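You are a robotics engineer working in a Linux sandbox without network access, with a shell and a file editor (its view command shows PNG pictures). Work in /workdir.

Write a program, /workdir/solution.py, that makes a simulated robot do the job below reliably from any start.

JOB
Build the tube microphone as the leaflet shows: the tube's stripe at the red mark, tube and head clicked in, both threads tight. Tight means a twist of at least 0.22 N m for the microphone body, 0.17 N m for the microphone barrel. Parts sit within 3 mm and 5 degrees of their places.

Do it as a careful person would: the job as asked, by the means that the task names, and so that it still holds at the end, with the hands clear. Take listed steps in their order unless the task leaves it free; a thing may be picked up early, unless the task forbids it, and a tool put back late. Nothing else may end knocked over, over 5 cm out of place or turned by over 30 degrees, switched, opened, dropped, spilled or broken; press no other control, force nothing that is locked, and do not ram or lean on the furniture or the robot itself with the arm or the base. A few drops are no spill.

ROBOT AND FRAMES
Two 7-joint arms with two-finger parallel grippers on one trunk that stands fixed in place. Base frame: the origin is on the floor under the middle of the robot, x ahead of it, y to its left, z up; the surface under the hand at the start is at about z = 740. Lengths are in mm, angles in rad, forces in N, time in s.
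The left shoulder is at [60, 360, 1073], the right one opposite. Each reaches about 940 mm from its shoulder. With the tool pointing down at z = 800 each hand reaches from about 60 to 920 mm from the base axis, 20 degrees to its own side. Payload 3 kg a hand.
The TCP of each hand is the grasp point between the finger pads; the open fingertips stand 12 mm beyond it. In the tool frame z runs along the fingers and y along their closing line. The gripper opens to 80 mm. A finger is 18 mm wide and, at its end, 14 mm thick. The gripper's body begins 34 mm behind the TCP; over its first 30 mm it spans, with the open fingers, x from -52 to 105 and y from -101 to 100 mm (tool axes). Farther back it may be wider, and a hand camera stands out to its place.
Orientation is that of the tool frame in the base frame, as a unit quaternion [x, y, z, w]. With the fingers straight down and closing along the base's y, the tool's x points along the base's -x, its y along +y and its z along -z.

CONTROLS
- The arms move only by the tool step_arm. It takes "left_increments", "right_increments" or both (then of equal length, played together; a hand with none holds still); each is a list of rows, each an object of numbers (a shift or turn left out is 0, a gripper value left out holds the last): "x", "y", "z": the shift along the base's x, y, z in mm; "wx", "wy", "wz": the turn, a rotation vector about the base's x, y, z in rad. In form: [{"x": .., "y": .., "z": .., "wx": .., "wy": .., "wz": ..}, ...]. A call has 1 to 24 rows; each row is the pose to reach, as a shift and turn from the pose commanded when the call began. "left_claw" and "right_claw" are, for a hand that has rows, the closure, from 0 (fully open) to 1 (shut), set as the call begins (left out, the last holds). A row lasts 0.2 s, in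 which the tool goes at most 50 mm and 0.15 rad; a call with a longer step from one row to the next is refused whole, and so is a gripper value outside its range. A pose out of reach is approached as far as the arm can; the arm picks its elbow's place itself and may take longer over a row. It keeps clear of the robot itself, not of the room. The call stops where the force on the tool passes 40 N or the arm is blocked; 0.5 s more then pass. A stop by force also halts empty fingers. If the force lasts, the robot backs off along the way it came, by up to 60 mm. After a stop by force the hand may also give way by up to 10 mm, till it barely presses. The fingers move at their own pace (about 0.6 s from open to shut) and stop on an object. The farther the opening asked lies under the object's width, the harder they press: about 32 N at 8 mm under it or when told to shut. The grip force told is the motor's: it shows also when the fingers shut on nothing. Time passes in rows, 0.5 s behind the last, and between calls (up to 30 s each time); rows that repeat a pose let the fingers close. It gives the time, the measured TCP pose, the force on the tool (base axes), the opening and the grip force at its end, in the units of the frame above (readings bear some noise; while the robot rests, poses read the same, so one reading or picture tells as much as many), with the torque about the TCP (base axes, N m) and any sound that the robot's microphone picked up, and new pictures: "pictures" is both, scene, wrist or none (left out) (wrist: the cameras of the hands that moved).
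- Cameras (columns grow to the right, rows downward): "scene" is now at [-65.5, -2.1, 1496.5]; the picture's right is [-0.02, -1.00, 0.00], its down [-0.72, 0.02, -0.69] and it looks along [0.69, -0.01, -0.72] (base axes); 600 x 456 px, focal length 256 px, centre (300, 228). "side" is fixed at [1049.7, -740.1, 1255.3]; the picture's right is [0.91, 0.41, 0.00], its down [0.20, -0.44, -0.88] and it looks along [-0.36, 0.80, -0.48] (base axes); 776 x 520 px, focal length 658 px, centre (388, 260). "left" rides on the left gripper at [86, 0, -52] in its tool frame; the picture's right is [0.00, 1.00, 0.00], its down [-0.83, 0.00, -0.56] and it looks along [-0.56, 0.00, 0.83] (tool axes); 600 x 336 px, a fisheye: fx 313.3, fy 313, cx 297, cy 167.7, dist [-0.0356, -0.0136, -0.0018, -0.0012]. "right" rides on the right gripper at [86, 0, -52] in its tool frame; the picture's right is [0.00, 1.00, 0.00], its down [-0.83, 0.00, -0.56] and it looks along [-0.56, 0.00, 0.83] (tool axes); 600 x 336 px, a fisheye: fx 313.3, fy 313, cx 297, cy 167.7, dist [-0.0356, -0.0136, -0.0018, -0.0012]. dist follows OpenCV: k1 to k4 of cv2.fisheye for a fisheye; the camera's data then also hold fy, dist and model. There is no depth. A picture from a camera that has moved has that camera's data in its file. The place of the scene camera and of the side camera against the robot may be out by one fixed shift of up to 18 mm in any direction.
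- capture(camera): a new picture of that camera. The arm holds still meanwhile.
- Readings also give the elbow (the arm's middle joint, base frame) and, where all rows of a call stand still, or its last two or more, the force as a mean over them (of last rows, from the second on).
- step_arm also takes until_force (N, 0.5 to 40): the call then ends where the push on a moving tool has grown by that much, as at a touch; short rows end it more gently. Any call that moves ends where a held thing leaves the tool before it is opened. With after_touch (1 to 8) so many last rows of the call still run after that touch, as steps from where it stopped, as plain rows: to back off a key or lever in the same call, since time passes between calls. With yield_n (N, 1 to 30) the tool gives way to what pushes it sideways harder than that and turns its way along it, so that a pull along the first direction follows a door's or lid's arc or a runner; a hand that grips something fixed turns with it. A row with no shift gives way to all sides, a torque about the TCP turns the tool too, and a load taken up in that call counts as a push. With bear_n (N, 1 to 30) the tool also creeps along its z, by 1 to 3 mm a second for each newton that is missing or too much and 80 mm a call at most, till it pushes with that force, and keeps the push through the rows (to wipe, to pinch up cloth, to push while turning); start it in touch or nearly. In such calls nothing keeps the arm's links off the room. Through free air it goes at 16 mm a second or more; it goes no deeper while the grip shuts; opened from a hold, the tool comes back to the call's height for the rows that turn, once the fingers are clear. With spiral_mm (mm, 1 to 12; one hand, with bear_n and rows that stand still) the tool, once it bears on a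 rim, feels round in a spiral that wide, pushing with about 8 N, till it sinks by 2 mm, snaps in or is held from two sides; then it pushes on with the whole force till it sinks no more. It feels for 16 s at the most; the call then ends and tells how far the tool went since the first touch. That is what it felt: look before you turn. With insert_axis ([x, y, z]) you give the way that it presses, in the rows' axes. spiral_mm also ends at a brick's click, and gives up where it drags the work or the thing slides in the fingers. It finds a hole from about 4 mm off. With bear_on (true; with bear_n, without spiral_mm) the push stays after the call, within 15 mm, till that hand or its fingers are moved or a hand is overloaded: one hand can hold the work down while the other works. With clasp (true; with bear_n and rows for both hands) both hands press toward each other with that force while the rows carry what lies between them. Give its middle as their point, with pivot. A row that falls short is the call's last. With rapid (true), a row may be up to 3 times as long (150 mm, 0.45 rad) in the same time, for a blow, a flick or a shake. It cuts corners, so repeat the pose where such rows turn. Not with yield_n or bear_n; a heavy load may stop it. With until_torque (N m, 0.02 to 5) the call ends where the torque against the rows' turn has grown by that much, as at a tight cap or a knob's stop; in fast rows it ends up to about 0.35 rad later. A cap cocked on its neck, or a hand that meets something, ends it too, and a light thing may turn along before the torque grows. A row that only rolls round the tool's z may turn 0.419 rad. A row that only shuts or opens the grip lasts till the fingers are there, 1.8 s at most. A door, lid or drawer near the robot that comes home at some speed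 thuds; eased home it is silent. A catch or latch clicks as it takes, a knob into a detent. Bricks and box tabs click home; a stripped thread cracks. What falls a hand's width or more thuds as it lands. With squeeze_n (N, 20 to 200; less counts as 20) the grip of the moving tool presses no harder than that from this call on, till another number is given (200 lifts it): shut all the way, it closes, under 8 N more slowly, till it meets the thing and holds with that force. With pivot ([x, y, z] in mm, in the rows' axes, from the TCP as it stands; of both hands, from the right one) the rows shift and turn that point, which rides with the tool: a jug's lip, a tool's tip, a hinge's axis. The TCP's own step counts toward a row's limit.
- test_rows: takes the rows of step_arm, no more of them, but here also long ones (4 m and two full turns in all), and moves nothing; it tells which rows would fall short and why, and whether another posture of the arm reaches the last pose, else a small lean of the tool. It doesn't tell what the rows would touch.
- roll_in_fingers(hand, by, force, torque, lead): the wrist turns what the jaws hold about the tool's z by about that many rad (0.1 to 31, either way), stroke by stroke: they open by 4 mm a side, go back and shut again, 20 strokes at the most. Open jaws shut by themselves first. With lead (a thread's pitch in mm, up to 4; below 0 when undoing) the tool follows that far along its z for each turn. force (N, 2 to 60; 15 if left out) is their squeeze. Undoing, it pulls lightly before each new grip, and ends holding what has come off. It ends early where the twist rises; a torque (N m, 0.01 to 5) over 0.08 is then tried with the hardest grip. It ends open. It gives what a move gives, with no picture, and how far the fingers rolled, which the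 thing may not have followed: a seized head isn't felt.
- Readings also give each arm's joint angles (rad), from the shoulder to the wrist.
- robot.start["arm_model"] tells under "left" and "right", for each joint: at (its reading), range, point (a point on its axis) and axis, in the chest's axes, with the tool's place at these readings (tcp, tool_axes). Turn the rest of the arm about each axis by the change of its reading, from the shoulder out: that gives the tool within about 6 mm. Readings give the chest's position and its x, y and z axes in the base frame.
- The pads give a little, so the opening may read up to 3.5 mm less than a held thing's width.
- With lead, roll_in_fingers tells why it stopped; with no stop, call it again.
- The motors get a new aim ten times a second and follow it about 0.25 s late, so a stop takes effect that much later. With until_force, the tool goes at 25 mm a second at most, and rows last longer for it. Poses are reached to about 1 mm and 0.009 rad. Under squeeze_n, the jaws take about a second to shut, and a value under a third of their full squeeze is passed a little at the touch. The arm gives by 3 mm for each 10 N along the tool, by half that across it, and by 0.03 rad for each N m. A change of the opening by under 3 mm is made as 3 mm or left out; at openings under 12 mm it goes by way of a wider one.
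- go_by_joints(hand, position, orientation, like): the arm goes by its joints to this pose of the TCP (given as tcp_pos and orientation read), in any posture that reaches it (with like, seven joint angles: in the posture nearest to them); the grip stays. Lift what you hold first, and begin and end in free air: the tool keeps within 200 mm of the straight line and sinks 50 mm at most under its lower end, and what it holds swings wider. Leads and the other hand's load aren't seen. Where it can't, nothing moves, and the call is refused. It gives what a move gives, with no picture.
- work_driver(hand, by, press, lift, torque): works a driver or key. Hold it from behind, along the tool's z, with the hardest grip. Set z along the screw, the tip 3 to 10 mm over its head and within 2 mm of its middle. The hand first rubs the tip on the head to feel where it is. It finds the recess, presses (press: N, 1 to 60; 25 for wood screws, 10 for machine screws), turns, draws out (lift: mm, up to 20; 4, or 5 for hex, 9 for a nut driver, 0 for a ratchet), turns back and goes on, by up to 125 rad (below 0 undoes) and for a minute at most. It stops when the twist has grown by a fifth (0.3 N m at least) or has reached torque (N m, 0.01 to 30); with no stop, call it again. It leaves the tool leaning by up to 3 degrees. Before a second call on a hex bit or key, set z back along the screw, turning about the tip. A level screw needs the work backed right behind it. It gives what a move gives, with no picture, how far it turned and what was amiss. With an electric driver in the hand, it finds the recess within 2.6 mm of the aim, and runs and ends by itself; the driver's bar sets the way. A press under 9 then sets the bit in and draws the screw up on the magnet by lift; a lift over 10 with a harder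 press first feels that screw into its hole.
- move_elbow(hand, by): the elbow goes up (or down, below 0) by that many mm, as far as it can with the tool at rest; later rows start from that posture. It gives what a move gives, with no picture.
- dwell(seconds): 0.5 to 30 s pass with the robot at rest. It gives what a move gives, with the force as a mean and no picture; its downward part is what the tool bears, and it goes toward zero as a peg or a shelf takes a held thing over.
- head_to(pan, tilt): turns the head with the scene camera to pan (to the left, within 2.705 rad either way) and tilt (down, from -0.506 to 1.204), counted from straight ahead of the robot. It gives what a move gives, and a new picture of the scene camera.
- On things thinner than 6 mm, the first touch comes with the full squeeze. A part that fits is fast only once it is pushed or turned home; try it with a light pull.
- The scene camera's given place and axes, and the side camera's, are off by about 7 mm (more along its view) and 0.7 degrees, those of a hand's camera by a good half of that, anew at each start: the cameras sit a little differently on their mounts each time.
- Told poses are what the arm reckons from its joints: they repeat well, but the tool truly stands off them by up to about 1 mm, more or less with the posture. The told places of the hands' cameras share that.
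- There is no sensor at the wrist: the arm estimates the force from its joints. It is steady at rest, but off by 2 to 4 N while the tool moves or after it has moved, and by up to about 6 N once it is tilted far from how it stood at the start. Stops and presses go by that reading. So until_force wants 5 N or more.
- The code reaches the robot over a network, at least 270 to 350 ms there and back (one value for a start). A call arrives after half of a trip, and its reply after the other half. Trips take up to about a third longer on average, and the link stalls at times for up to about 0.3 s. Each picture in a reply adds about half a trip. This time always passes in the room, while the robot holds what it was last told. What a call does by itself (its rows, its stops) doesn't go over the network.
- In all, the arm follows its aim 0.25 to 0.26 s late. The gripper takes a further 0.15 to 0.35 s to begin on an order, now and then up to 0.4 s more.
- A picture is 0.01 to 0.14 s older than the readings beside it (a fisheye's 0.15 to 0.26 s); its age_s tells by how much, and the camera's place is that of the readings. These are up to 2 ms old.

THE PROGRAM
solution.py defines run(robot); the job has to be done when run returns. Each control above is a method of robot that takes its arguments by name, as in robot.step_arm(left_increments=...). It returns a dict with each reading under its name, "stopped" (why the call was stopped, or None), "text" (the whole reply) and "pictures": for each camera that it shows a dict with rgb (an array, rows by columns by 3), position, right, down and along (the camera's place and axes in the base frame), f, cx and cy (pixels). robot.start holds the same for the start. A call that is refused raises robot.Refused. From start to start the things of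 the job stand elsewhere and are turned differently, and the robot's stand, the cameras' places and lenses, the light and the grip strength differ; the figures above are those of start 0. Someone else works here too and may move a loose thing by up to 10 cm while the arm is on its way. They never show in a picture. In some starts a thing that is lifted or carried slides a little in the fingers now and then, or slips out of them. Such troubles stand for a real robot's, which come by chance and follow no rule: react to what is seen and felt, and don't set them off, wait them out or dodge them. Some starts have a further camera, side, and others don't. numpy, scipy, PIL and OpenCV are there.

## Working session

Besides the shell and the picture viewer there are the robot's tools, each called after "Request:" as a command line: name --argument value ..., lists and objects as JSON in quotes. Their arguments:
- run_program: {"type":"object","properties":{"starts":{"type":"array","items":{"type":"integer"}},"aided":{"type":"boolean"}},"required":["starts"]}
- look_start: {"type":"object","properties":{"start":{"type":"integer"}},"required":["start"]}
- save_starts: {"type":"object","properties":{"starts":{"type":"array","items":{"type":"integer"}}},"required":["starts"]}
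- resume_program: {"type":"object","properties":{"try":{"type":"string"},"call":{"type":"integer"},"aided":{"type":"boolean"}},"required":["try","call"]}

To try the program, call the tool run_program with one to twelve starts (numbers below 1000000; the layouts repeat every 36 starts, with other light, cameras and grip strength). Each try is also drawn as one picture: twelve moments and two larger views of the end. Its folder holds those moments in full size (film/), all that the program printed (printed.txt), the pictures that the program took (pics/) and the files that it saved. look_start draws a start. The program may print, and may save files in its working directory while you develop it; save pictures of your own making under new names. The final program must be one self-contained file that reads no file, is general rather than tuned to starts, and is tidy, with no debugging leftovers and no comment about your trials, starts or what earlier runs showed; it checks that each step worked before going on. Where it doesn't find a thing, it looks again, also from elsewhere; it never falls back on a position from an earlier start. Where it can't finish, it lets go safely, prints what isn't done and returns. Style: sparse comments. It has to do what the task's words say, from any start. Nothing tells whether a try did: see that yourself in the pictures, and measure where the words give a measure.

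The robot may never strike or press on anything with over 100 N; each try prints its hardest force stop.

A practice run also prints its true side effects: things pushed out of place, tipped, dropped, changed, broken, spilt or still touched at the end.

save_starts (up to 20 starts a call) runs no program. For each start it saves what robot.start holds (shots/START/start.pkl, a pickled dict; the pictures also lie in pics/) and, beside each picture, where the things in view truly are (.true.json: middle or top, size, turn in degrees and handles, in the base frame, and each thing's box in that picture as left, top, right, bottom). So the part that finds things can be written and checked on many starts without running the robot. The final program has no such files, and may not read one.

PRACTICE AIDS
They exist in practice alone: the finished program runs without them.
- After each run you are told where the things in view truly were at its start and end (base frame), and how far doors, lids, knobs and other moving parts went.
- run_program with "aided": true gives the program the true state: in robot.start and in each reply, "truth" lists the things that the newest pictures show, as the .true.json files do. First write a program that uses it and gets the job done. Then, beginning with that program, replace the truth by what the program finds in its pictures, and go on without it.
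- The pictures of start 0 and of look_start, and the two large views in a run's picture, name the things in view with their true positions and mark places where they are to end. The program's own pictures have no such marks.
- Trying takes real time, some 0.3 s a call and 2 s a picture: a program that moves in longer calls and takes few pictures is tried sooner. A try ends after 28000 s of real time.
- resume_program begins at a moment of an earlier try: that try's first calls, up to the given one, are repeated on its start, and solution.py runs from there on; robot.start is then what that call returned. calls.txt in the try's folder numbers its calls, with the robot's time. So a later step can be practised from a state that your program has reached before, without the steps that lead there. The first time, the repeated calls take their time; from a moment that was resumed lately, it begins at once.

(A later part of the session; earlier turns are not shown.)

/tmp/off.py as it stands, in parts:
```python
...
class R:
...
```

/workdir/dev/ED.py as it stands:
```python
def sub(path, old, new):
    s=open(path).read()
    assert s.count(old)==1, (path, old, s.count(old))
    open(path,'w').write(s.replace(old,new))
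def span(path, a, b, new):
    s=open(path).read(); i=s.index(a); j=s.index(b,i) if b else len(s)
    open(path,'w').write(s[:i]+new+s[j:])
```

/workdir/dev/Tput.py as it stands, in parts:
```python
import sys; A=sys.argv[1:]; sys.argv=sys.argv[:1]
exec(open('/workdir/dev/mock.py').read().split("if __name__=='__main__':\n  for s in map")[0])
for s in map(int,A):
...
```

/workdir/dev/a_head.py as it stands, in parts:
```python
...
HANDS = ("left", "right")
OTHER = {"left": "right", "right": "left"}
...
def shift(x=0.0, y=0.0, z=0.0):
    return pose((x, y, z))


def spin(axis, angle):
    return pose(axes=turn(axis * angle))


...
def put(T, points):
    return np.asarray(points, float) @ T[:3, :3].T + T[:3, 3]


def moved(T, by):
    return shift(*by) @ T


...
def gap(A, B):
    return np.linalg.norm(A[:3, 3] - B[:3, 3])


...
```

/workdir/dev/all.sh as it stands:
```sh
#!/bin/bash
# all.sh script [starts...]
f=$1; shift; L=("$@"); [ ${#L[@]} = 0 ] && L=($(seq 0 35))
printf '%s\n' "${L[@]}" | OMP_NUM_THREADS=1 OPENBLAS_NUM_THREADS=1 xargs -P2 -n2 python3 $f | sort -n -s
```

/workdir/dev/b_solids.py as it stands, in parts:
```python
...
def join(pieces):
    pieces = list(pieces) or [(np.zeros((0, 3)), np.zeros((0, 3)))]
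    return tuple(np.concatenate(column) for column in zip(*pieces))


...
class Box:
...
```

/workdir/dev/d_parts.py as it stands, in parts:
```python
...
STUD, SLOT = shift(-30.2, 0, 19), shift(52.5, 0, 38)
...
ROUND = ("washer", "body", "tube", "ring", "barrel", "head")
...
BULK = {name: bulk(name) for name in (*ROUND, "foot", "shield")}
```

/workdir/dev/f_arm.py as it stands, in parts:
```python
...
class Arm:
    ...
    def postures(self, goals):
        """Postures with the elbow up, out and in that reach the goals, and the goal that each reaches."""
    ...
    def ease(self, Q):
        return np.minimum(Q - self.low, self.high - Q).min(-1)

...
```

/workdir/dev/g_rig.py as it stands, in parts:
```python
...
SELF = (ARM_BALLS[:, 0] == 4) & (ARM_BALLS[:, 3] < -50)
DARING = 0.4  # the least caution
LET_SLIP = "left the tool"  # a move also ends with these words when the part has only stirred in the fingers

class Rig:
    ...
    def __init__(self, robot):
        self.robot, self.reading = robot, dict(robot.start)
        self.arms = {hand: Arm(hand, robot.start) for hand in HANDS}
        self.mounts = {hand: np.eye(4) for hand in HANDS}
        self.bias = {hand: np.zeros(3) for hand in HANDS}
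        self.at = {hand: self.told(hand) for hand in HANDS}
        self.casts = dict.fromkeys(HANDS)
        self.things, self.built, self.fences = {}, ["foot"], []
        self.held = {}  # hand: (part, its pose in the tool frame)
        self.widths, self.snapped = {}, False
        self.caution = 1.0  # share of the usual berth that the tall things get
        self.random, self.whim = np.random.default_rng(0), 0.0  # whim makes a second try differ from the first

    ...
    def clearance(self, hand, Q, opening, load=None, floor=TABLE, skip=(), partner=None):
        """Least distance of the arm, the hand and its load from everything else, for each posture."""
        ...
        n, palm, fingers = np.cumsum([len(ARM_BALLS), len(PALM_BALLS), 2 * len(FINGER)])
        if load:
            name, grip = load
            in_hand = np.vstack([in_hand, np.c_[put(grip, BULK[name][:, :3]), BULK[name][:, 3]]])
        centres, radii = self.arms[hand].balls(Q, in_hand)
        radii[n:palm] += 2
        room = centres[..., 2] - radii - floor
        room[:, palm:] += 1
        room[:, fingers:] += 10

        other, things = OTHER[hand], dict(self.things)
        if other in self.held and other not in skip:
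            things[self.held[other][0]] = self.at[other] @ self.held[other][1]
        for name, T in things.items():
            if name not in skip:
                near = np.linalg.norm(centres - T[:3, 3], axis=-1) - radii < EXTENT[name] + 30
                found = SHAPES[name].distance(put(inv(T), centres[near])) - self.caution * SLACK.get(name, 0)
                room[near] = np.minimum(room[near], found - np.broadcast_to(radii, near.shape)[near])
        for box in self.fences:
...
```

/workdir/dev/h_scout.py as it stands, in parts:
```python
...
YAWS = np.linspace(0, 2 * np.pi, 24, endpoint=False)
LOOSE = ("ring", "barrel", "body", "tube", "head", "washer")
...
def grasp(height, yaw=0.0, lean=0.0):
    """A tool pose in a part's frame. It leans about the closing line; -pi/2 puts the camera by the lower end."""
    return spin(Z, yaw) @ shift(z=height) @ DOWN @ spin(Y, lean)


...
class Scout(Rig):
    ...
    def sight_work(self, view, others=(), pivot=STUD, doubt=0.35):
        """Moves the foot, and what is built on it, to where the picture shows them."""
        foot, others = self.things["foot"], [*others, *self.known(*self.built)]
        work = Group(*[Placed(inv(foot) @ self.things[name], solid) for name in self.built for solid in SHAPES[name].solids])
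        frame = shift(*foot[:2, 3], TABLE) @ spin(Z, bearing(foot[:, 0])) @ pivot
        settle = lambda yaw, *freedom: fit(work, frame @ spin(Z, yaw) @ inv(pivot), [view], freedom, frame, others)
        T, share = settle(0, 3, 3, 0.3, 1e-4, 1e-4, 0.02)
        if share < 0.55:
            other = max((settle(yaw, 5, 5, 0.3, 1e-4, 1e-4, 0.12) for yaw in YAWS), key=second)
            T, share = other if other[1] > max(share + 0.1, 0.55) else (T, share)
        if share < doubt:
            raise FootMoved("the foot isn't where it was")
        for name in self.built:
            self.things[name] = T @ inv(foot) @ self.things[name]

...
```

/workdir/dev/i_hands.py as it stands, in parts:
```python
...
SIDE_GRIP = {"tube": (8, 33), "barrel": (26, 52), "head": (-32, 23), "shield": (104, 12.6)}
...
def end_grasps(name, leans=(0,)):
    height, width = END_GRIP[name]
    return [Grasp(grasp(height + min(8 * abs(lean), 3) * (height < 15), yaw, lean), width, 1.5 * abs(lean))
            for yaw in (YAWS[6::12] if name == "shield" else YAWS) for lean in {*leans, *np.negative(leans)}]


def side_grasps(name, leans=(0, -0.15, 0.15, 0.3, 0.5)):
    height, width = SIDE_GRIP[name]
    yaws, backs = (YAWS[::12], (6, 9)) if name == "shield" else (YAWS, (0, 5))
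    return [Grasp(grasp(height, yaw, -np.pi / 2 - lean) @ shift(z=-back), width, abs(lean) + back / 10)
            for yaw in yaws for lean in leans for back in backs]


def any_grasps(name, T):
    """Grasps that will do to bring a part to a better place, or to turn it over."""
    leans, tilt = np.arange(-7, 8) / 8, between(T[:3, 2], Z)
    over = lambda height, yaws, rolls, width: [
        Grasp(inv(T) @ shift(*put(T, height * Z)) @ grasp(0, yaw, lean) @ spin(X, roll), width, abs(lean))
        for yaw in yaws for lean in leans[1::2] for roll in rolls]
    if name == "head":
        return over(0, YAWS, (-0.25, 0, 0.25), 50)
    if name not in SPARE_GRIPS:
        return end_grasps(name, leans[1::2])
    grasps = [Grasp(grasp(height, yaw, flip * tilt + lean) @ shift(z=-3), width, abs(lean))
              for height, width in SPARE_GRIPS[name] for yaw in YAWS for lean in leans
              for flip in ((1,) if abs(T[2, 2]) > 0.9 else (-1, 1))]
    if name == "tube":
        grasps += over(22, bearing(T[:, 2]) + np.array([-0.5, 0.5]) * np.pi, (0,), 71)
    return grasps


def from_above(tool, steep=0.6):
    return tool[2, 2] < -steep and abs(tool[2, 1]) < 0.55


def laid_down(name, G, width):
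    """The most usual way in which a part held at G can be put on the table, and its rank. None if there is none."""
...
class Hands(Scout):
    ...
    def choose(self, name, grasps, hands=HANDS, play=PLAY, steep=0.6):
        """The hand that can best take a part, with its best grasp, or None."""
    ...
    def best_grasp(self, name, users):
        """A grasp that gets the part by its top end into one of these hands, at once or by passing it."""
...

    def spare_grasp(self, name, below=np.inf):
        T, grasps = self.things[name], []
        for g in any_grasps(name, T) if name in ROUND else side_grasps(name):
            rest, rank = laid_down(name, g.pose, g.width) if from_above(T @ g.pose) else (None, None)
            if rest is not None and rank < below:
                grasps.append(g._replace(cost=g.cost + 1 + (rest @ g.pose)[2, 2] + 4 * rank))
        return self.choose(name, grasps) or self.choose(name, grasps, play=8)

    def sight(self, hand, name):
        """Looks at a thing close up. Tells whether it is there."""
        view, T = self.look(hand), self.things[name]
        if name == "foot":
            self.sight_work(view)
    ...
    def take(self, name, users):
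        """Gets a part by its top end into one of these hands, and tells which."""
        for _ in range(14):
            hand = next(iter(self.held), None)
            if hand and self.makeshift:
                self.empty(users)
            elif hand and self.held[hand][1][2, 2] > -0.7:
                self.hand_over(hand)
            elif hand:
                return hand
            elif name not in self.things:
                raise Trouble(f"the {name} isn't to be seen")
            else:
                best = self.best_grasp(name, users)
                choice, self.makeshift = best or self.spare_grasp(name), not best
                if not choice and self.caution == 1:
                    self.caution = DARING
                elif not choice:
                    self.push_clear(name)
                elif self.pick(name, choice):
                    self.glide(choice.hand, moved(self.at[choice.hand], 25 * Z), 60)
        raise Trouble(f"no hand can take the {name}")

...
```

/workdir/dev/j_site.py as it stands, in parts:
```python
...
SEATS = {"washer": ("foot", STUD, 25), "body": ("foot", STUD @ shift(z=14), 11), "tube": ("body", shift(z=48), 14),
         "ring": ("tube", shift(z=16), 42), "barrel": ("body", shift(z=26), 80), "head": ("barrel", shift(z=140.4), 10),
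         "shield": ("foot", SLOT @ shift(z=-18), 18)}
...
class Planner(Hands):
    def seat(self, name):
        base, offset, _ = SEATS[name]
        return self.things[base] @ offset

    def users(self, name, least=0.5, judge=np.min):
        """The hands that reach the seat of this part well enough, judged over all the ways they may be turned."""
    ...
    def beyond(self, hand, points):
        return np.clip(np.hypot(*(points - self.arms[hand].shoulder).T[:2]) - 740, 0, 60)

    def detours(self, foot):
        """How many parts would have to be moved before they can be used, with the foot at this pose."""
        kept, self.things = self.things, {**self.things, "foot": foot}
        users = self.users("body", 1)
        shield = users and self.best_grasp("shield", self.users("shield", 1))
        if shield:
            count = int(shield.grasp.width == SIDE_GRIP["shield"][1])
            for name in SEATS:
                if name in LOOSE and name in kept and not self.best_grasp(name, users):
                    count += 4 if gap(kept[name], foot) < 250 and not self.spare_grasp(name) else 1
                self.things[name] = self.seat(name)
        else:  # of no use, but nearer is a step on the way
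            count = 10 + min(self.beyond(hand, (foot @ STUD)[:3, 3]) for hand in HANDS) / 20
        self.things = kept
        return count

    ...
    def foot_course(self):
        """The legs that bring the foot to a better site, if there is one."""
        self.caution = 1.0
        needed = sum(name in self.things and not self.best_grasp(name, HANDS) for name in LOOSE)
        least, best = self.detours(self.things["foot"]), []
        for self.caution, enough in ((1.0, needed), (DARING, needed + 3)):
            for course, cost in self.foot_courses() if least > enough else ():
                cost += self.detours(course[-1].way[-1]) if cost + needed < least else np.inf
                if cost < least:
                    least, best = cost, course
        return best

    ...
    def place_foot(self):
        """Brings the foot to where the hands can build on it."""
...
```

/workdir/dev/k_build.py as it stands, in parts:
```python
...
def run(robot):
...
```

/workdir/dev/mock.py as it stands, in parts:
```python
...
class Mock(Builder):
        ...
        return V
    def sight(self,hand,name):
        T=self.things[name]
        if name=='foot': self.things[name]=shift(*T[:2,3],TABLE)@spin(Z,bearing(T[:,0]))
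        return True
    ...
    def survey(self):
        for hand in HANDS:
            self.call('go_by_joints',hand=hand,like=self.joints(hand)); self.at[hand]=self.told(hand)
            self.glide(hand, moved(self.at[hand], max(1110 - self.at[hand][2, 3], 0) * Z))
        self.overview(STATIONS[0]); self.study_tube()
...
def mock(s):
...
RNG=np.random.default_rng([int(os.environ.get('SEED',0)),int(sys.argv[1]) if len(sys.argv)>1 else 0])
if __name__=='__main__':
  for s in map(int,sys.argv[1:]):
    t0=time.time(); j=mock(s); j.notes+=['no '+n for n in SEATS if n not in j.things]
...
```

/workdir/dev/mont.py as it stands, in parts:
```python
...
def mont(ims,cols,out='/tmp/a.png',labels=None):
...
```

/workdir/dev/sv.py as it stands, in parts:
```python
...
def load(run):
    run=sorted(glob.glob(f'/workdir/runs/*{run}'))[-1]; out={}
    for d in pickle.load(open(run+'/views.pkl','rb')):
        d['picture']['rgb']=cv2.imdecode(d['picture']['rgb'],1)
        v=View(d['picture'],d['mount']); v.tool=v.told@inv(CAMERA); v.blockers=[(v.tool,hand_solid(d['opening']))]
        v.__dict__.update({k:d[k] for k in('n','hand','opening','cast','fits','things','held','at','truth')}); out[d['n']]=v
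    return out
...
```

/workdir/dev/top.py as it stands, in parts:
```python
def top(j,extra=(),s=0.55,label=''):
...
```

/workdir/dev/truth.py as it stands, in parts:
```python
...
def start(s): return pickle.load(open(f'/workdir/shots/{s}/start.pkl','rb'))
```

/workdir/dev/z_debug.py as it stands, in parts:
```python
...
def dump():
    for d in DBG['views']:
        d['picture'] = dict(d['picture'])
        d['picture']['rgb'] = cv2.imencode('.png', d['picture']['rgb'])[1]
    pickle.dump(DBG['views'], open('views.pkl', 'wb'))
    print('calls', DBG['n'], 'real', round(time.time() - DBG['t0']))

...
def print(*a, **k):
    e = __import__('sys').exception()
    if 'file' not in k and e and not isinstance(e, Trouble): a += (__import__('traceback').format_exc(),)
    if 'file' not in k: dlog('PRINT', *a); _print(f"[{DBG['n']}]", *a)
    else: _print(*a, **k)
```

View /tmp/a.png

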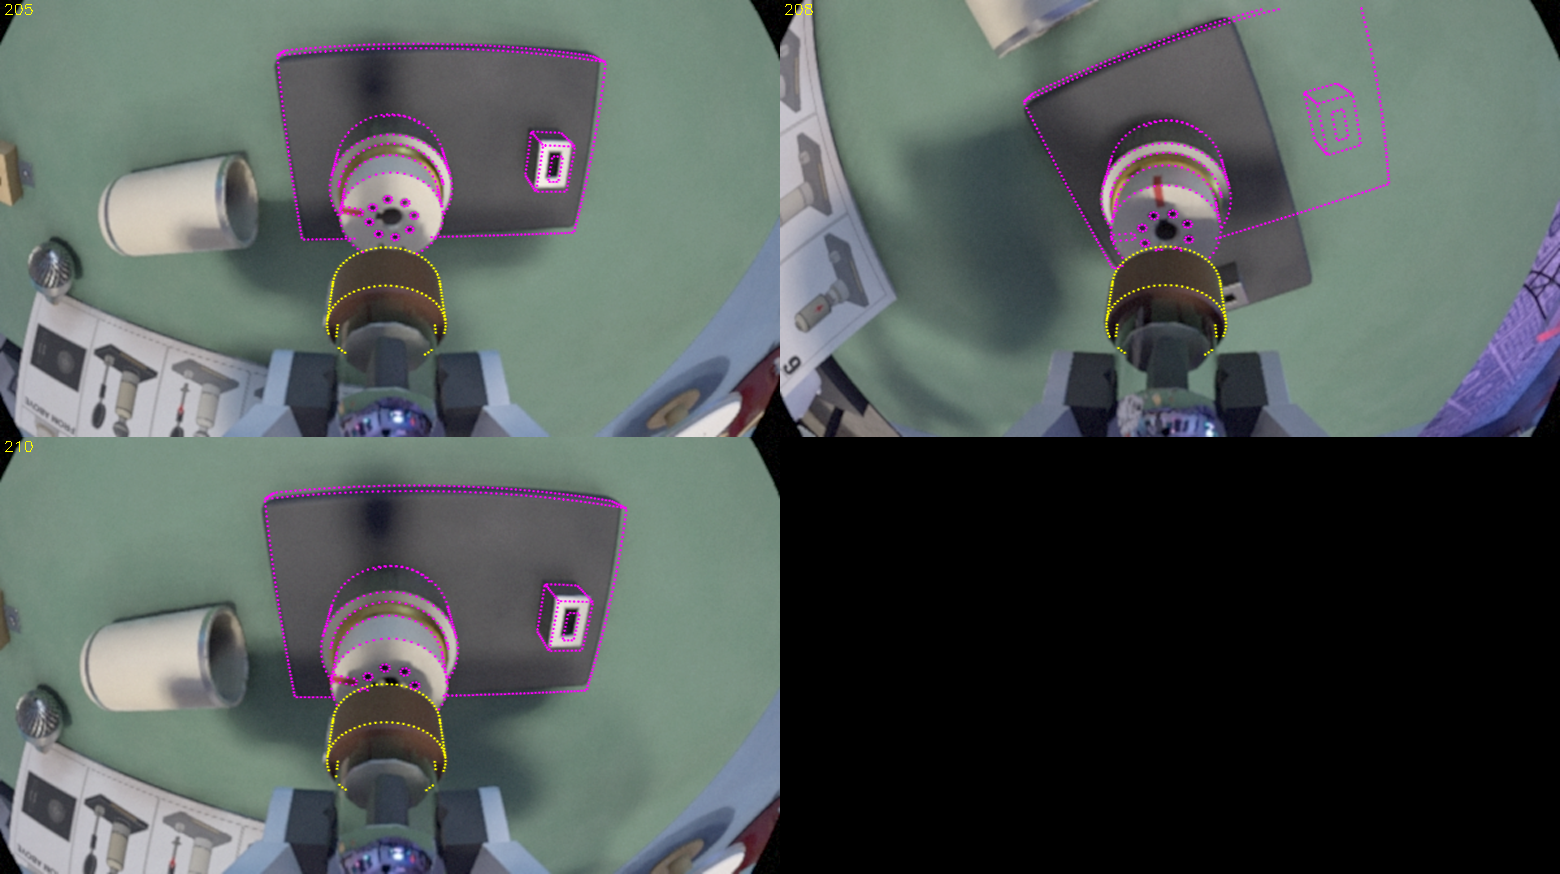

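```bash
cd /workdir/dev; python3 - <<'E'
from ED import *
sub('h_scout.py','for yaw in YAWS), key=second)','for yaw in np.arange(-2, 3) / 4), key=second)')
E
cat > Tcp.py <<'E'
exec(open('/workdir/dev/off.py').read().split("if __name__")[0]); exec(open('/workdir/dev/top.py').read())
def cp(run,tag,cls=None):
    f=glob.glob(f'/workdir/runs/*{run}/cp_*_{tag}.pkl')[-1]; st=pickle.load(open(f,'rb'))
    r=R(); r.start=start(int(run.split('start')[1])%36); j=(cls or Builder)(r)
    j.fences=[Box(*e) for e in st.pop('fence_ends')]; rd=st.pop('reading')
    for k in('arms','model','n'): st.pop(k)
    j.__dict__.update(st); j.reading.update(rd); return j
E
cat > T1.py <<'E'
exec(open('Tcp.py').read())
a=cp('040_start248','body'); a.things['body']=shift(905,-117,740)
b=cp('040_start240','ring'); c=cp('040_start240','washer')
mont([top(a),top(b)],2)
def probe(j,name):
    T=j.things[name]; res=[]
    for hand in HANDS:
        arm=j.arms[hand]
        G=[grasp(h,yaw,lean)@spin(X,roll) for h in ([20,36] if name=='body' else [16]) for yaw in YAWS for lean in np.arange(-10,11)/8 for roll in (0,)]
        Q,idx=arm.postures(T@np.array(G))
        if not len(Q): continue
        room=j.clearance(hand,Q,70 if name=='body' else 55,skip=(OTHER[hand],name))
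        keep=dict(j.things)
        for k in np.argsort(-room)[:3]:
            why={}
            for n in keep:
                if n==name: continue
                j.things={n:keep[n]}; why[n]=j.clearance(hand,Q[k:k+1],70 if name=='body' else 55,skip=(OTHER[hand],name),floor=0)[0]
            j.things=keep
            print(name,hand,len(Q),round(room[k],1),'ease',arm.ease(Q[k]).round(2),Q[k],'z',(T@G[idx[k]])[:3,2],{n:round(v) for n,v in why.items() if v<15})
probe(a,'body'); probe(b,'ring')
print(c.detours(c.things['foot']),c.users('body',1))
E
python3 T1.py
```

```text
body right 362 3.2 ease -0.19 [-0.18  1.68  1.05  0.79 -0.69  0.32 -3.83] z [ 0.54  0.54 -0.64] {'leaflet': 3}
body right 362 2.8 ease 0.11 [-0.15  1.62  1.    0.87  0.38  0.13  1.48] z [ 0.64  0.64 -0.43] {'leaflet': 3}
body right 362 -1.6 ease 0.07 [-0.15  1.66  1.05  0.74 -1.66  0.47 -2.54] z [ 0.66  0.18 -0.73] {'leaflet': -2}
ring right 544 -5.7 ease 0.46 [ 0.47  1.27 -0.15  1.02 -0.16  0.41  0.59] z [ 0.48  0.   -0.88] {'leaflet': -6, 'head': -4, 'foot': 15, 'tube': 1}
ring right 544 -5.7 ease 0.46 [ 0.47  1.27 -0.15  1.02 -0.16  0.41 -2.55] z [ 0.48  0.   -0.88] {'leaflet': -6, 'head': -4, 'foot': 13, 'tube': 1}
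ring right 544 -7.6 ease 0.09 [ 0.49  1.27 -0.19  1.02  1.02  0.42  1.98] z [ 0.41  0.41 -0.81] {'leaflet': -8, 'foot': 1, 'tube': 1}
10.0 ['right']
```

View /tmp/a.png

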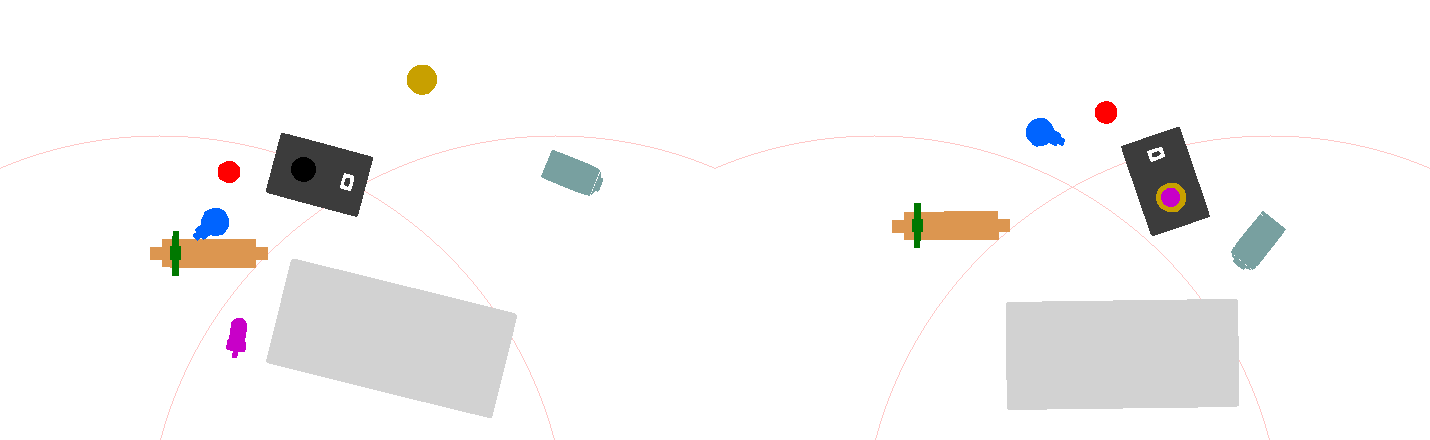

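```bash
cd /workdir/dev; python3 - <<'E'
from ED import *
sub('g_rig.py','''        room[:, fingers:] += 10
''','''        room[:, fingers:] += 10
        radii[:n] *= 0.85 + 0.15 * self.caution
''')
sub('g_rig.py','''DARING = 0.4  # the least caution
''','')
sub('g_rig.py','self.caution = 1.0  # share of the usual berth that the tall things get','self.caution = 1.0  # share of the usual berth that the arms keep')
sub('i_hands.py','''                if not choice and self.caution == 1:
                    self.caution = DARING
''','''                if not choice and self.caution > 0:
                    self.caution -= 0.5
''')
sub('j_site.py','(DARING, needed + 3)','(0.5, needed + 3)')
sub('j_site.py','''        self.caution = DARING
''','''        self.caution = 0.3  # less than the course was planned with
''')
sub('i_hands.py','leans, tilt = np.arange(-7, 8) / 8,','leans, tilt = np.arange(-9, 10) / 8,')
sub('i_hands.py','''def from_above(tool, steep=0.6):''','''def from_above(tool, steep):''')
span('i_hands.py','    def spare_grasp(','    def sight(','''    def spare_grasp(self, name, below=np.inf):
        """A grasp from which the part can be set down elsewhere, on a rest ranked below this."""
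        T, grasps, steep = self.things[name], [], 0.35 + 0.25 * self.caution
        if name == "shield" and T[2, 2] > 0.9:
            return self.choose(name, end_grasps(name, (0, 0.3)))
        for g in any_grasps(name, T) if name in ROUND else side_grasps(name):
            rest, rank = laid_down(name, g.pose, g.width) if from_above(T @ g.pose, steep) else (None, None)
            if rest is not None and rank < below:
                grasps.append(g._replace(cost=g.cost + 1 + (rest @ g.pose)[2, 2] + 4 * rank))
        return self.choose(name, grasps, steep=steep) or self.choose(name, grasps, play=8, steep=steep)

''')
span('j_site.py','        users = self.users("body", 1)','        self.things = kept','''        users = self.users("body", 1)
        setters = users and self.users("shield", 1)
        if setters:
            shield = self.best_grasp("shield", setters)
            count = int(shield.grasp.width == SIDE_GRIP["shield"][1]) if shield else 3
            for name in SEATS:
                if name in LOOSE and name in kept and not self.best_grasp(name, users):
                    count += 4 if gap(kept[name], foot) < 250 and not self.spare_grasp(name) else 1
                self.things[name] = self.seat(name)
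        else:  # of no use, but nearer is a step on the way
            count = 20 + min(self.beyond(hand, (foot @ STUD)[:3, 3]) for hand in HANDS) / 20
''')
E
cat > Tmoved.py <<'E'
import sys; ARGS=sys.argv[1:]; sys.argv=sys.argv[:2]
exec(open('/workdir/dev/mock.py').read().split("if __name__=='__main__':\n  for s in map")[0])
for s in map(int,ARGS):
    j=mock(s); f=f'/tmp/placed{s}.pkl'
    if os.path.exists(f): j.things=pickle.load(open(f,'rb'))
    else:
        j.survey(); j.place_foot(); pickle.dump(j.things,open(f,'wb'))
    rng=np.random.default_rng(s); out=[]; cnt=np.zeros(5,int); j.caution=1; users=j.users('body')
    for name in SEATS:
        if name in LOOSE and name in j.things:
            T0=j.things[name]
            for k in range(6):
                a=rng.uniform(0,6.3); d=rng.uniform(65,100); T=moved(T0,(d*np.cos(a),d*np.sin(a),0)); P=put(T,BULK[name][:,:3])
                if j.room(P,name).min()<10 or P[:,0].max()>970 or P[:,0].min()<370: continue
                j.things[name]=T; j.caution=1; lvl=0
                if not j.best_grasp(name,users):
                    for lvl,j.caution in ((1,1),(2,.5),(3,0),(4,None)):
                        if lvl==4 or j.spare_grasp(name): break
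                cnt[lvl]+=1
                if lvl>2: out.append(f'{"!!" if lvl==4 else ""}{name}{T[:2,3].round()}')
                if lvl==4: j.caution=1; pickle.dump(j.things,open(f'/tmp/stuck{s}_{name}{k}.pkl','wb'))
        j.things[name]=j.seat(name)
    print(s,cnt,' '.join(out),flush=True)
E
rm -f /tmp/stuck*.pkl /tmp/placed*.pkl; ./all.sh Tmoved.py > /tmp/mv.txt 2>&1; cat /tmp/mv.txt
```

```text
0 [21  3  0  0  1] !!ring[402.  66.]
1 [20  1  0  0  0] 
2 [23  0  0  1  2] !!ring[871. -23.] !!ring[886. -16.] ring[858. -35.]
3 [21  4  0  0  0] 
4 [19  4  0  0  0] 
5 [26  3  0  0  0] 
6 [31  1  0  0  0] 
7 [26  0  0  0  0] 
8 [32  1  0  0  0] 
9 [28  1  0  0  0] 
10 [22  5  0  0  1] !!washer[913. -51.]
11 [27  0  1  0  0] 
12 [23  0  0  0  0] 
13 [25  0  0  0  0] 
14 [22  0  0  0  3] !!barrel[893. -95.] !!barrel[906. -74.] !!barrel[ 896. -139.]
15 [28  0  0  0  0] 
16 [22  2  0  0  2] !!washer[884.   2.] !!washer[905.  94.]
17 [23  0  1  0  0] 
18 [26  0  0  0  1] !!tube[ 900. -239.]
19 [22  2  0  0  0] 
20 [29  0  0  0  0] 
21 [26  0  0  0  0] 
22 [22  3  1  0  2] !!tube[ 800. -295.] !!tube[ 777. -309.]
23 [25  2  0  0  0] 
24 [19  5  0  0  7] !!ring[872.   4.] !!ring[902.  11.] !!ring[871.   6.] !!ring[872.  26.] !!ring[ 923. -114.] !!head[862. -10.] !!head[872.  -3.]
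25 [22  5  0  0  0] 
26 [22  2  0  0  0] 
27 [22  0  0  0  0] 
28 [22  1  0  0  7] !!washer[891. -30.] !!washer[906.  70.] !!washer[904. -22.] !!barrel[ 917. -122.] !!barrel[ 920. -177.] !!barrel[ 924. -194.] !!barrel[ 915. -166.]
29 [22  1  0  0  0] 
30 [15  1  0  0  0] 
31 [29  2  0  0  0] 
32 [14  9  1  0  1] !!tube[472. 106.]
33 [21  4  1  0  0] 
34 [28  0  0  0  0] 
35 [21  5  0  0  0] 
```

```bash
cd /workdir/dev; ls; wc -l [a-y]_*.py z_debug.py main.py; cat build.sh; cat main.py
```

```text
ED.py
T1.py
Tcol.py
Tcolour.py
Tcp.py
Tdbg.py
Tfind.py
Tload.py
Tmoved.py
Tput.py
Tr.py
Tring.py
Tslide.py
Tstand.py
Tsurvey.py
Tswing.py
Ttop.py
Ttube.py
a_head.py
all.sh
b_solids.py
base0.py
build.sh
c_fit.py
d_parts.py
dv.py
e_find.py
ev.py
f_arm.py
g_rig.py
h_scout.py
headings.pkl
i_hands.py
j_site.py
k_build.py
kin0.py
lg.sh
main.py
main_a.py
main_b.py
main_close.py
main_full.py
main_r.py
main_survey.py
main_x.py
mock.py
mont.py
mounts.pkl
off.py
old
old2
old3
resume.sh
sv.py
top.py
truth.py
z_debug.py
    98 a_head.py
   162 b_solids.py
   175 c_fit.py
    65 d_parts.py
   165 e_find.py
   117 f_arm.py
   225 g_rig.py
   149 h_scout.py
   318 i_hands.py
   150 j_site.py
   316 k_build.py
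   106 z_debug.py
     4 main.py
  2050 total
#!/bin/bash
# usage: build.sh main.py   (with debug layer);  build.sh  (final)
cd /workdir
if [ -n "$1" ]; then cat dev/[a-y]_*.py dev/z_debug.py "$@" > solution.py; else cat dev/[a-y]_*.py > solution.py; fi
python3 -m py_compile solution.py
_run = run
def run(robot):
    try: _run(robot)
    finally: dump()
```

```bash
cd /workdir/dev; cat a_head.py b_solids.py c_fit.py
```

```text
"""Builds the tube microphone. Lengths are in mm, angles in rad, poses are 4x4 matrices."""
import re
from collections import namedtuple
from functools import cached_property

import cv2
import numpy as np
from scipy.spatial.transform import Rotation

TABLE = 740.0
HANDS = ("left", "right")
OTHER = {"left": "right", "right": "left"}
X, Y, Z = np.eye(3)


class Trouble(Exception):
    """A step did not work."""


class Refusal(Trouble):
    """The robot did not accept a call."""


class FootMoved(Trouble):
    """The foot is not where it was last seen."""


SETBACKS = (Trouble, LookupError, ValueError)  # the last two come of pictures that show nothing to fit to


def second(pair):
    return pair[1]


# ---------------------------------------------------------------- geometry

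def unit(v):
    return v / np.linalg.norm(v, axis=-1, keepdims=True)


def turn(vector):
    return Rotation.from_rotvec(np.array(vector, float)).as_matrix()


def rotvec(matrix):
    return Rotation.from_matrix(matrix).as_rotvec()


def pose(place=(0, 0, 0), axes=np.eye(3)):
    T = np.eye(4)
    T[:3, :3], T[:3, 3] = axes, place
    return T


def shift(x=0.0, y=0.0, z=0.0):
    return pose((x, y, z))


def spin(axis, angle):
    return pose(axes=turn(axis * angle))


def inv(T):
    return np.linalg.inv(T)


def put(T, points):
    return np.asarray(points, float) @ T[:3, :3].T + T[:3, 3]


def moved(T, by):
    return shift(*by) @ T


def bearing(v):
    return np.arctan2(v[1], v[0])


def wrap(angle):
    return (angle + np.pi) % (2 * np.pi) - np.pi


def between(a, b):
    return np.arccos(np.clip(np.dot(unit(a), unit(b)), -1, 1))


def gap(A, B):
    return np.linalg.norm(A[:3, 3] - B[:3, 3])


def blend(A, B, share):
    return pose(A[:3, 3] + share * (B[:3, 3] - A[:3, 3]), turn(share * rotvec(B[:3, :3] @ A[:3, :3].T)) @ A[:3, :3])


def line(a, b, step):
    count = max(2, int(np.ceil(np.linalg.norm(np.subtract(b, a)) / step)) + 1)
    return np.linspace(a, b, count)


# ---------------------------------------------------------------- solids
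# Each gives its distance to points, and its outline from an eye as points with tangents.

def join(pieces):
    pieces = list(pieces) or [(np.zeros((0, 3)), np.zeros((0, 3)))]
    return tuple(np.concatenate(column) for column in zip(*pieces))


def circle(radius, height, step):
    a = np.linspace(0, 2 * np.pi, max(8, int(2 * np.pi * radius / step)), endpoint=False)
    c, s = np.cos(a), np.sin(a)
    return np.c_[radius * c, radius * s, np.full(len(a), height)], np.c_[-s, c, 0 * a]


def stroke(a, b, step):
    ends = line(a, b, step)
    points = (ends[1:] + ends[:-1]) / 2
    return points, np.tile(unit(ends[-1] - ends[0]), (len(points), 1))


class Cone:
    def __init__(self, low, high, radius, top=None, bore=0.0, rims=(0, 1), clear=False):
        self.low, self.high, self.bore, self.rims, self.clear = low, high, bore, rims, clear
        self.radii = (radius, radius if top is None else top)

    def distance(self, p):
        r, z = np.hypot(p[..., 0], p[..., 1]), p[..., 2]
        side = r - np.interp(z, (self.low, self.high), self.radii)
        if self.bore:
            side = np.maximum(side, self.bore - r)
        ends = np.maximum(self.low - z, z - self.high)
        return np.minimum(np.maximum(side, ends), 0) + np.hypot(np.maximum(side, 0), np.maximum(ends, 0))

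    def outline(self, eye, step):
        heights = (self.low, self.high)
        pieces = [circle(r, heights[i], step) for i in self.rims for r in (self.radii[i], self.bore) if r]
        slope = (self.radii[1] - self.radii[0]) / (self.high - self.low)
        cosine = (self.radii[0] + slope * (eye[2] - self.low)) / max(np.hypot(*eye[:2]), 1e-6)
        if abs(cosine) < 1:
            for a in bearing(eye) + np.arccos(cosine) * np.array([-1, 1]):
                ends = [(r * np.cos(a), r * np.sin(a), z) for r, z in zip(self.radii, heights)]
                pieces.append(stroke(*ends, step))
        return join(pieces)


class Ball:
    clear = False

    def __init__(self, height, radius):
        self.centre, self.radius = Z * height, radius

    def distance(self, p):
        return np.linalg.norm(p - self.centre, axis=-1) - self.radius

    def outline(self, eye, step):
        ray = eye - self.centre
        back = self.radius ** 2 / np.linalg.norm(ray)
        across = unit(np.cross(ray, (0.31, 0.77, 0.56)))
        axes = np.c_[across, np.cross(unit(ray), across), unit(ray)]
        points, tangents = circle(np.sqrt(max(self.radius ** 2 - back ** 2, 1)), back, step)
        return points @ axes.T + self.centre, tangents @ axes.T


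class Dome(Ball):
    def outline(self, eye, step):
        points, tangents = super().outline(eye, step)
        upper = points[:, 2] > self.centre[2]
        return points[upper], tangents[upper]


class Box:
    clear = False

    def __init__(self, xs, ys, zs):
        self.ends = np.array([xs, ys, zs], float)

    def distance(self, p):
        out = np.maximum(self.ends[:, 0] - p, p - self.ends[:, 1])
        return np.minimum(out.max(-1), 0) + np.linalg.norm(np.maximum(out, 0), axis=-1)

    def outline(self, eye, step):
        corner = lambda k: [self.ends[i, k >> i & 1] for i in range(3)]
        return join(stroke(corner(k), corner(k | 1 << i), step)
                    for k in range(8) for i in range(3) if not k >> i & 1)


class Placed:
    """A solid at a pose."""

    def __init__(self, T, solid):
        self.T, self.back, self.solid, self.clear = T, inv(T), solid, solid.clear

    def distance(self, p):
        return self.solid.distance(put(self.back, p))

    def outline(self, eye, step):
        points, tangents = self.solid.outline(put(self.back, eye), step)
        return put(self.T, points), tangents @ self.T[:3, :3].T


class Plain(Placed):
    """A solid at a pose that shows no edges to rely on."""

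    def outline(self, eye, step):
        return join([])


class Drawing:
    """Lines and circles on a face."""
    clear = True

    def __init__(self, lines=(), circles=()):
        self.lines, self.circles = lines, circles

    def distance(self, p):
        return np.full(p.shape[:-1], np.inf)

    def outline(self, eye, step):
        pieces = [stroke(a, b, step) for corners in self.lines for a, b in zip(corners, corners[1:])]
        for x, y, z, radius in self.circles:
            points, tangents = circle(radius, z, step)
            pieces.append((points + (x, y, 0), tangents))
        return join(pieces)


class Group:
    clear = False

    def __init__(self, *solids):
        self.solids = solids

    def distance(self, p):
        return np.min([s.distance(p) for s in self.solids], axis=0)

    def hides(self, p):
        return sum((s.distance(p) < -0.15 for s in self.solids if not s.clear), np.zeros(p.shape[:-1], bool))

    def outline(self, eye, step):
        return join(s.outline(eye, step) for s in self.solids)


def painted(colour, solid):
    solid.colour = colour
    return solid


def rectangle(xs, ys, z):
    return [(xs[i], ys[j], z) for i, j in ((0, 0), (1, 0), (1, 1), (0, 1), (0, 0))]


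def seen(points, eye, things):
    """Which points no thing, given as (pose, shape), hides from the eye."""
    rays = eye - points
    reach = np.r_[np.geomspace(0.4, 8, 9), np.arange(11, 60, 3.5), np.arange(60, 260, 7)]
    reach = np.minimum(reach, np.linalg.norm(rays, axis=1, keepdims=True) - 20)
    probes = points[:, None] + unit(rays)[:, None] * reach[..., None]
    free = np.ones(len(points), bool)
    for T, shape in things:
        free[free] = ~shape.hides(put(inv(T), probes[free])).any(1)
    return free


# ---------------------------------------------------------------- pictures

class View:
    """A picture with its camera. `mount` corrects the camera's told pose."""

    def __init__(self, picture, mount=np.eye(4)):
        self.picture, self.mount = picture, mount
        u, _, vt = np.linalg.svd(np.c_[picture["right"], picture["down"], picture["along"]])
        self.told = pose(picture["position"], u @ vt)
        self.size = picture["rgb"].shape[1::-1]
        self.logs = cv2.GaussianBlur(np.log(picture["rgb"].astype(np.float32) + 12), (0, 0), 0.7)
        self.blockers = []

    @property
    def T(self):
        return self.told @ self.mount

    @property
    def eye(self):
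        return self.T[:3, 3]

    @cached_property
    def edges(self):
        """Strength of the edges across eight directions."""
        du, dv = (cv2.Sobel(cv2.GaussianBlur(self.logs, (0, 0), 0.7), -1, *order) / 8 for order in ((1, 0), (0, 1)))
        across = [contrast(du * np.float32(np.cos(a)) + dv * np.float32(np.sin(a))) for a in np.arange(8) * np.pi / 8]
        return np.array([cv2.GaussianBlur(np.sqrt(np.clip(c, 0.01, 0.12)), (0, 0), 0.9) for c in across])

    def pixels(self, c):
        p = self.picture
        r = np.hypot(c[..., 0], c[..., 1]) + 1e-9
        a = np.minimum(np.arctan2(r, c[..., 2]), 1.4)
        k = p.get("dist", ())
        scale = (np.tan(a) if p.get("model") != "fisheye" else
                 a * (1 + a ** 2 * np.polyval(k[::-1], a ** 2))) / r
        return np.stack([p["f"] * scale * c[..., 0] + p["cx"],
                         p.get("fy", p["f"]) * scale * c[..., 1] + p["cy"]], -1)

    def project(self, points):
        return self.pixels(put(inv(self.T), points))

    def within(self, uv, margin=3):
        centre = np.array(self.size) / 2
        return (abs(uv - centre) < centre - margin).all(-1) & (np.linalg.norm(uv - centre, axis=-1) < 310 - margin)


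def sample(image, uv):
    shape = uv.shape[:-1]
    flat = uv.reshape(-1, 2).astype(np.float32)
    grid = np.resize(flat, (len(flat) // 1024 + 1, 1024, 2))
    values = cv2.remap(image, grid, None, cv2.INTER_LINEAR)
    return values.reshape(grid.size // 2, -1)[:len(flat)].reshape(shape + image.shape[2:])


def contrast(change):
    """Strength of a step in log colour, with hue weighted over brightness."""
    grey = change.mean(-1, keepdims=True)
    return np.sqrt(grey[..., 0] ** 2 + 3 * ((change - grey) ** 2).sum(-1))


def visible_outline(view, shape, T, others=()):
    """Points of the shape's outline in its own frame, and their normals in the picture."""
    step = max(1.2, 3.5 * gap(view.T, T) / view.picture["f"])
    points, tangents = shape.outline(put(inv(T), view.eye), step)
    world = put(T, points)
    uv = view.project(world)
    along = view.project(put(T, points + 0.1 * tangents)) - uv
    keep = view.within(uv, 6)
    keep[keep] = seen(world[keep], view.eye, [(T, shape), *others, *view.blockers])
    return points[keep], unit(along[keep] + 1e-12) @ [[0, 1], [-1, 0]]


def nearest_edges(view, uv, normals, reach):
    """Pixels of the best edge along each normal, with weights."""
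    offsets = np.arange(-reach - 1, reach + 1.01, 0.5)
    across = uv[:, None] + normals[:, None] * offsets[:, None]
    sideways = (normals @ [[0, -1], [1, 0]])[:, None]
    profile = sum(sample(view.logs, across + k * sideways) for k in (-1.5, 0, 1.5)) / 3
    strength = contrast(profile[:, 2:] - profile[:, :-2])
    left, mid, right = strength[:, :-2], strength[:, 1:-1], strength[:, 2:]
    offsets = offsets[2:-2]
    merit = np.sqrt(mid) * (mid >= left) * (mid > right) * np.exp(-(offsets / reach) ** 2)
    pick = np.arange(len(uv)), merit.argmax(1)
    bend = np.minimum(left[pick] + right[pick] - 2 * mid[pick], -1e-6)
    offset = offsets[pick[1]] + np.clip((left[pick] - right[pick]) / bend / 4, -0.25, 0.25)
    weight = np.clip((mid[pick] - 0.02) / 0.06, 0, 1) * (merit[pick] > 0)
    return uv + normals * offset[:, None], weight


def nudge(d):
    return pose(d[:3], turn(d[3:]))


def edge_terms(view, shape, T, frame, reach, others):
    """Edge misfits, their weights, and their slopes by a nudge of the thing (in `frame`) and of the camera."""
    points, normals = visible_outline(view, shape, T, others)
    if len(points) == 0:
        return np.zeros(0), np.zeros(0), np.zeros((0, 6)), np.zeros((0, 6))
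    world = put(T, points)
    c = put(inv(view.T), world)
    uv = view.pixels(c)
    found, weight = nearest_edges(view, uv, normals, reach)
    misfit = ((found - uv) * normals).sum(1)
    slope = np.stack([((view.pixels(c + 0.01 * e) - uv) * normals).sum(1) / 0.01 for e in (X, Y, Z)], 1)
    local = slope @ view.T[:3, :3].T @ frame[:3, :3]
    weight = weight / (1 + (misfit / (0.3 * reach)) ** 2) ** 2
    return misfit, weight, np.c_[local, np.cross(put(inv(frame), world), local)], -np.c_[slope, np.cross(c, slope)]


def lock_on(shape, T, views, spread, frame, others):
    """Of many nudges, drawn ever nearer to the best so far, the one that lays the outline most on edges."""
    outlines = []
    for view in views:
        points, normals = visible_outline(view, shape, T, others)
        uv = view.project(put(T, points))
        slopes = np.stack([view.project(put(frame @ nudge(0.01 * step) @ inv(frame) @ T, points)) - uv
                           for step in np.diag(spread)]) / 0.01
        outlines.append((view, uv, slopes, np.round(bearing(normals.T) * 8 / np.pi).astype(int) % 8))
    count = max(sum(len(uv) for _, uv, *_ in outlines), 1)
    random, best = np.random.default_rng(0), np.zeros((1, 6))
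    for scale, keep in ((0.9, 30), (0.3, 12), (0.15, 5), (0.07, 2), (0.03, 1)):
        trials = np.vstack([best, random.choice(best, 700) + random.normal(0, scale, (700, 6))])
        scores = -0.001 * (trials ** 2).sum(1)
        for view, uv, slopes, directions in outlines:
            u, v = np.clip(uv + np.tensordot(trials, slopes, 1) + 0.5, 0, np.subtract(view.size, 1)).astype(int).T
            scores += view.edges[directions[:, None], v, u].sum(0) / count
        best = trials[np.argsort(-scores)[:keep]]
    return best[0]


def fit(shape, T, views, freedom, frame=None, others=()):
    """Fits a pose to the edges. `freedom` gives the spread of three shifts and three turns in `frame`.

    Returns the pose and the share of the outline that lies on edges.
    """
    spread, frame = np.array(freedom, float), shift(*T[:3, 3]) if frame is None else frame
    local, total = inv(frame) @ T, lock_on(shape, T, views, spread, frame, others)
    frame = frame @ nudge(total * spread)
    for reach in (4, 3, 2, 2):
        misfit, weight, slopes, _ = join(edge_terms(v, shape, frame @ local, frame, reach, others) for v in views)
        if len(misfit) < 12:
            return T, 0.0
        J = slopes * spread
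        trust = weight / (0.7 * reach) ** 2
        d = np.linalg.solve(J.T * trust @ J + np.eye(6), J.T @ (trust * misfit) - total)
        total, frame = total + d, frame @ nudge(d * spread)
    return frame @ local, np.mean((abs(misfit) < 1) * (weight > 0.1))


def calibrate(sightings, reaches=(8, 8, 6, 4, 3, 2, 2, 2)):
    """Fits one camera's mount together with things given as [shape, pose, freedom, views]."""
    views = [v for *_, group in sightings for v in group]
    spread = np.concatenate([[4, 4, 4, 0.008, 0.008, 0.008]] + [s[2] for s in sightings])
    total = np.zeros(len(spread))
    for reach in reaches:
        H, g = np.eye(len(spread)), -total
        for k, (shape, T, _, group) in enumerate(sightings):
            misfit, weight, own, camera = join(edge_terms(v, shape, T, shift(*T[:3, 3]), reach, ()) for v in group)
            J = np.zeros((len(misfit), len(spread)))
            J[:, :6], J[:, 6 * k + 6:6 * k + 12] = camera, own
            J *= spread
            trust = weight / (0.7 * reach) ** 2
            H, g = H + J.T * trust @ J, g + J.T @ (trust * misfit)
        d = np.linalg.solve(H, g)
        total = total + d
        steps = (d * spread).reshape(-1, 6)
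        mount = views[0].mount @ nudge(steps[0])
        for view in views:
            view.mount = mount
        for sighting, step in zip(sightings, steps[1:]):
            frame = shift(*sighting[1][:3, 3])
            sighting[1] = frame @ nudge(step) @ inv(frame) @ sighting[1]
    return mount
```

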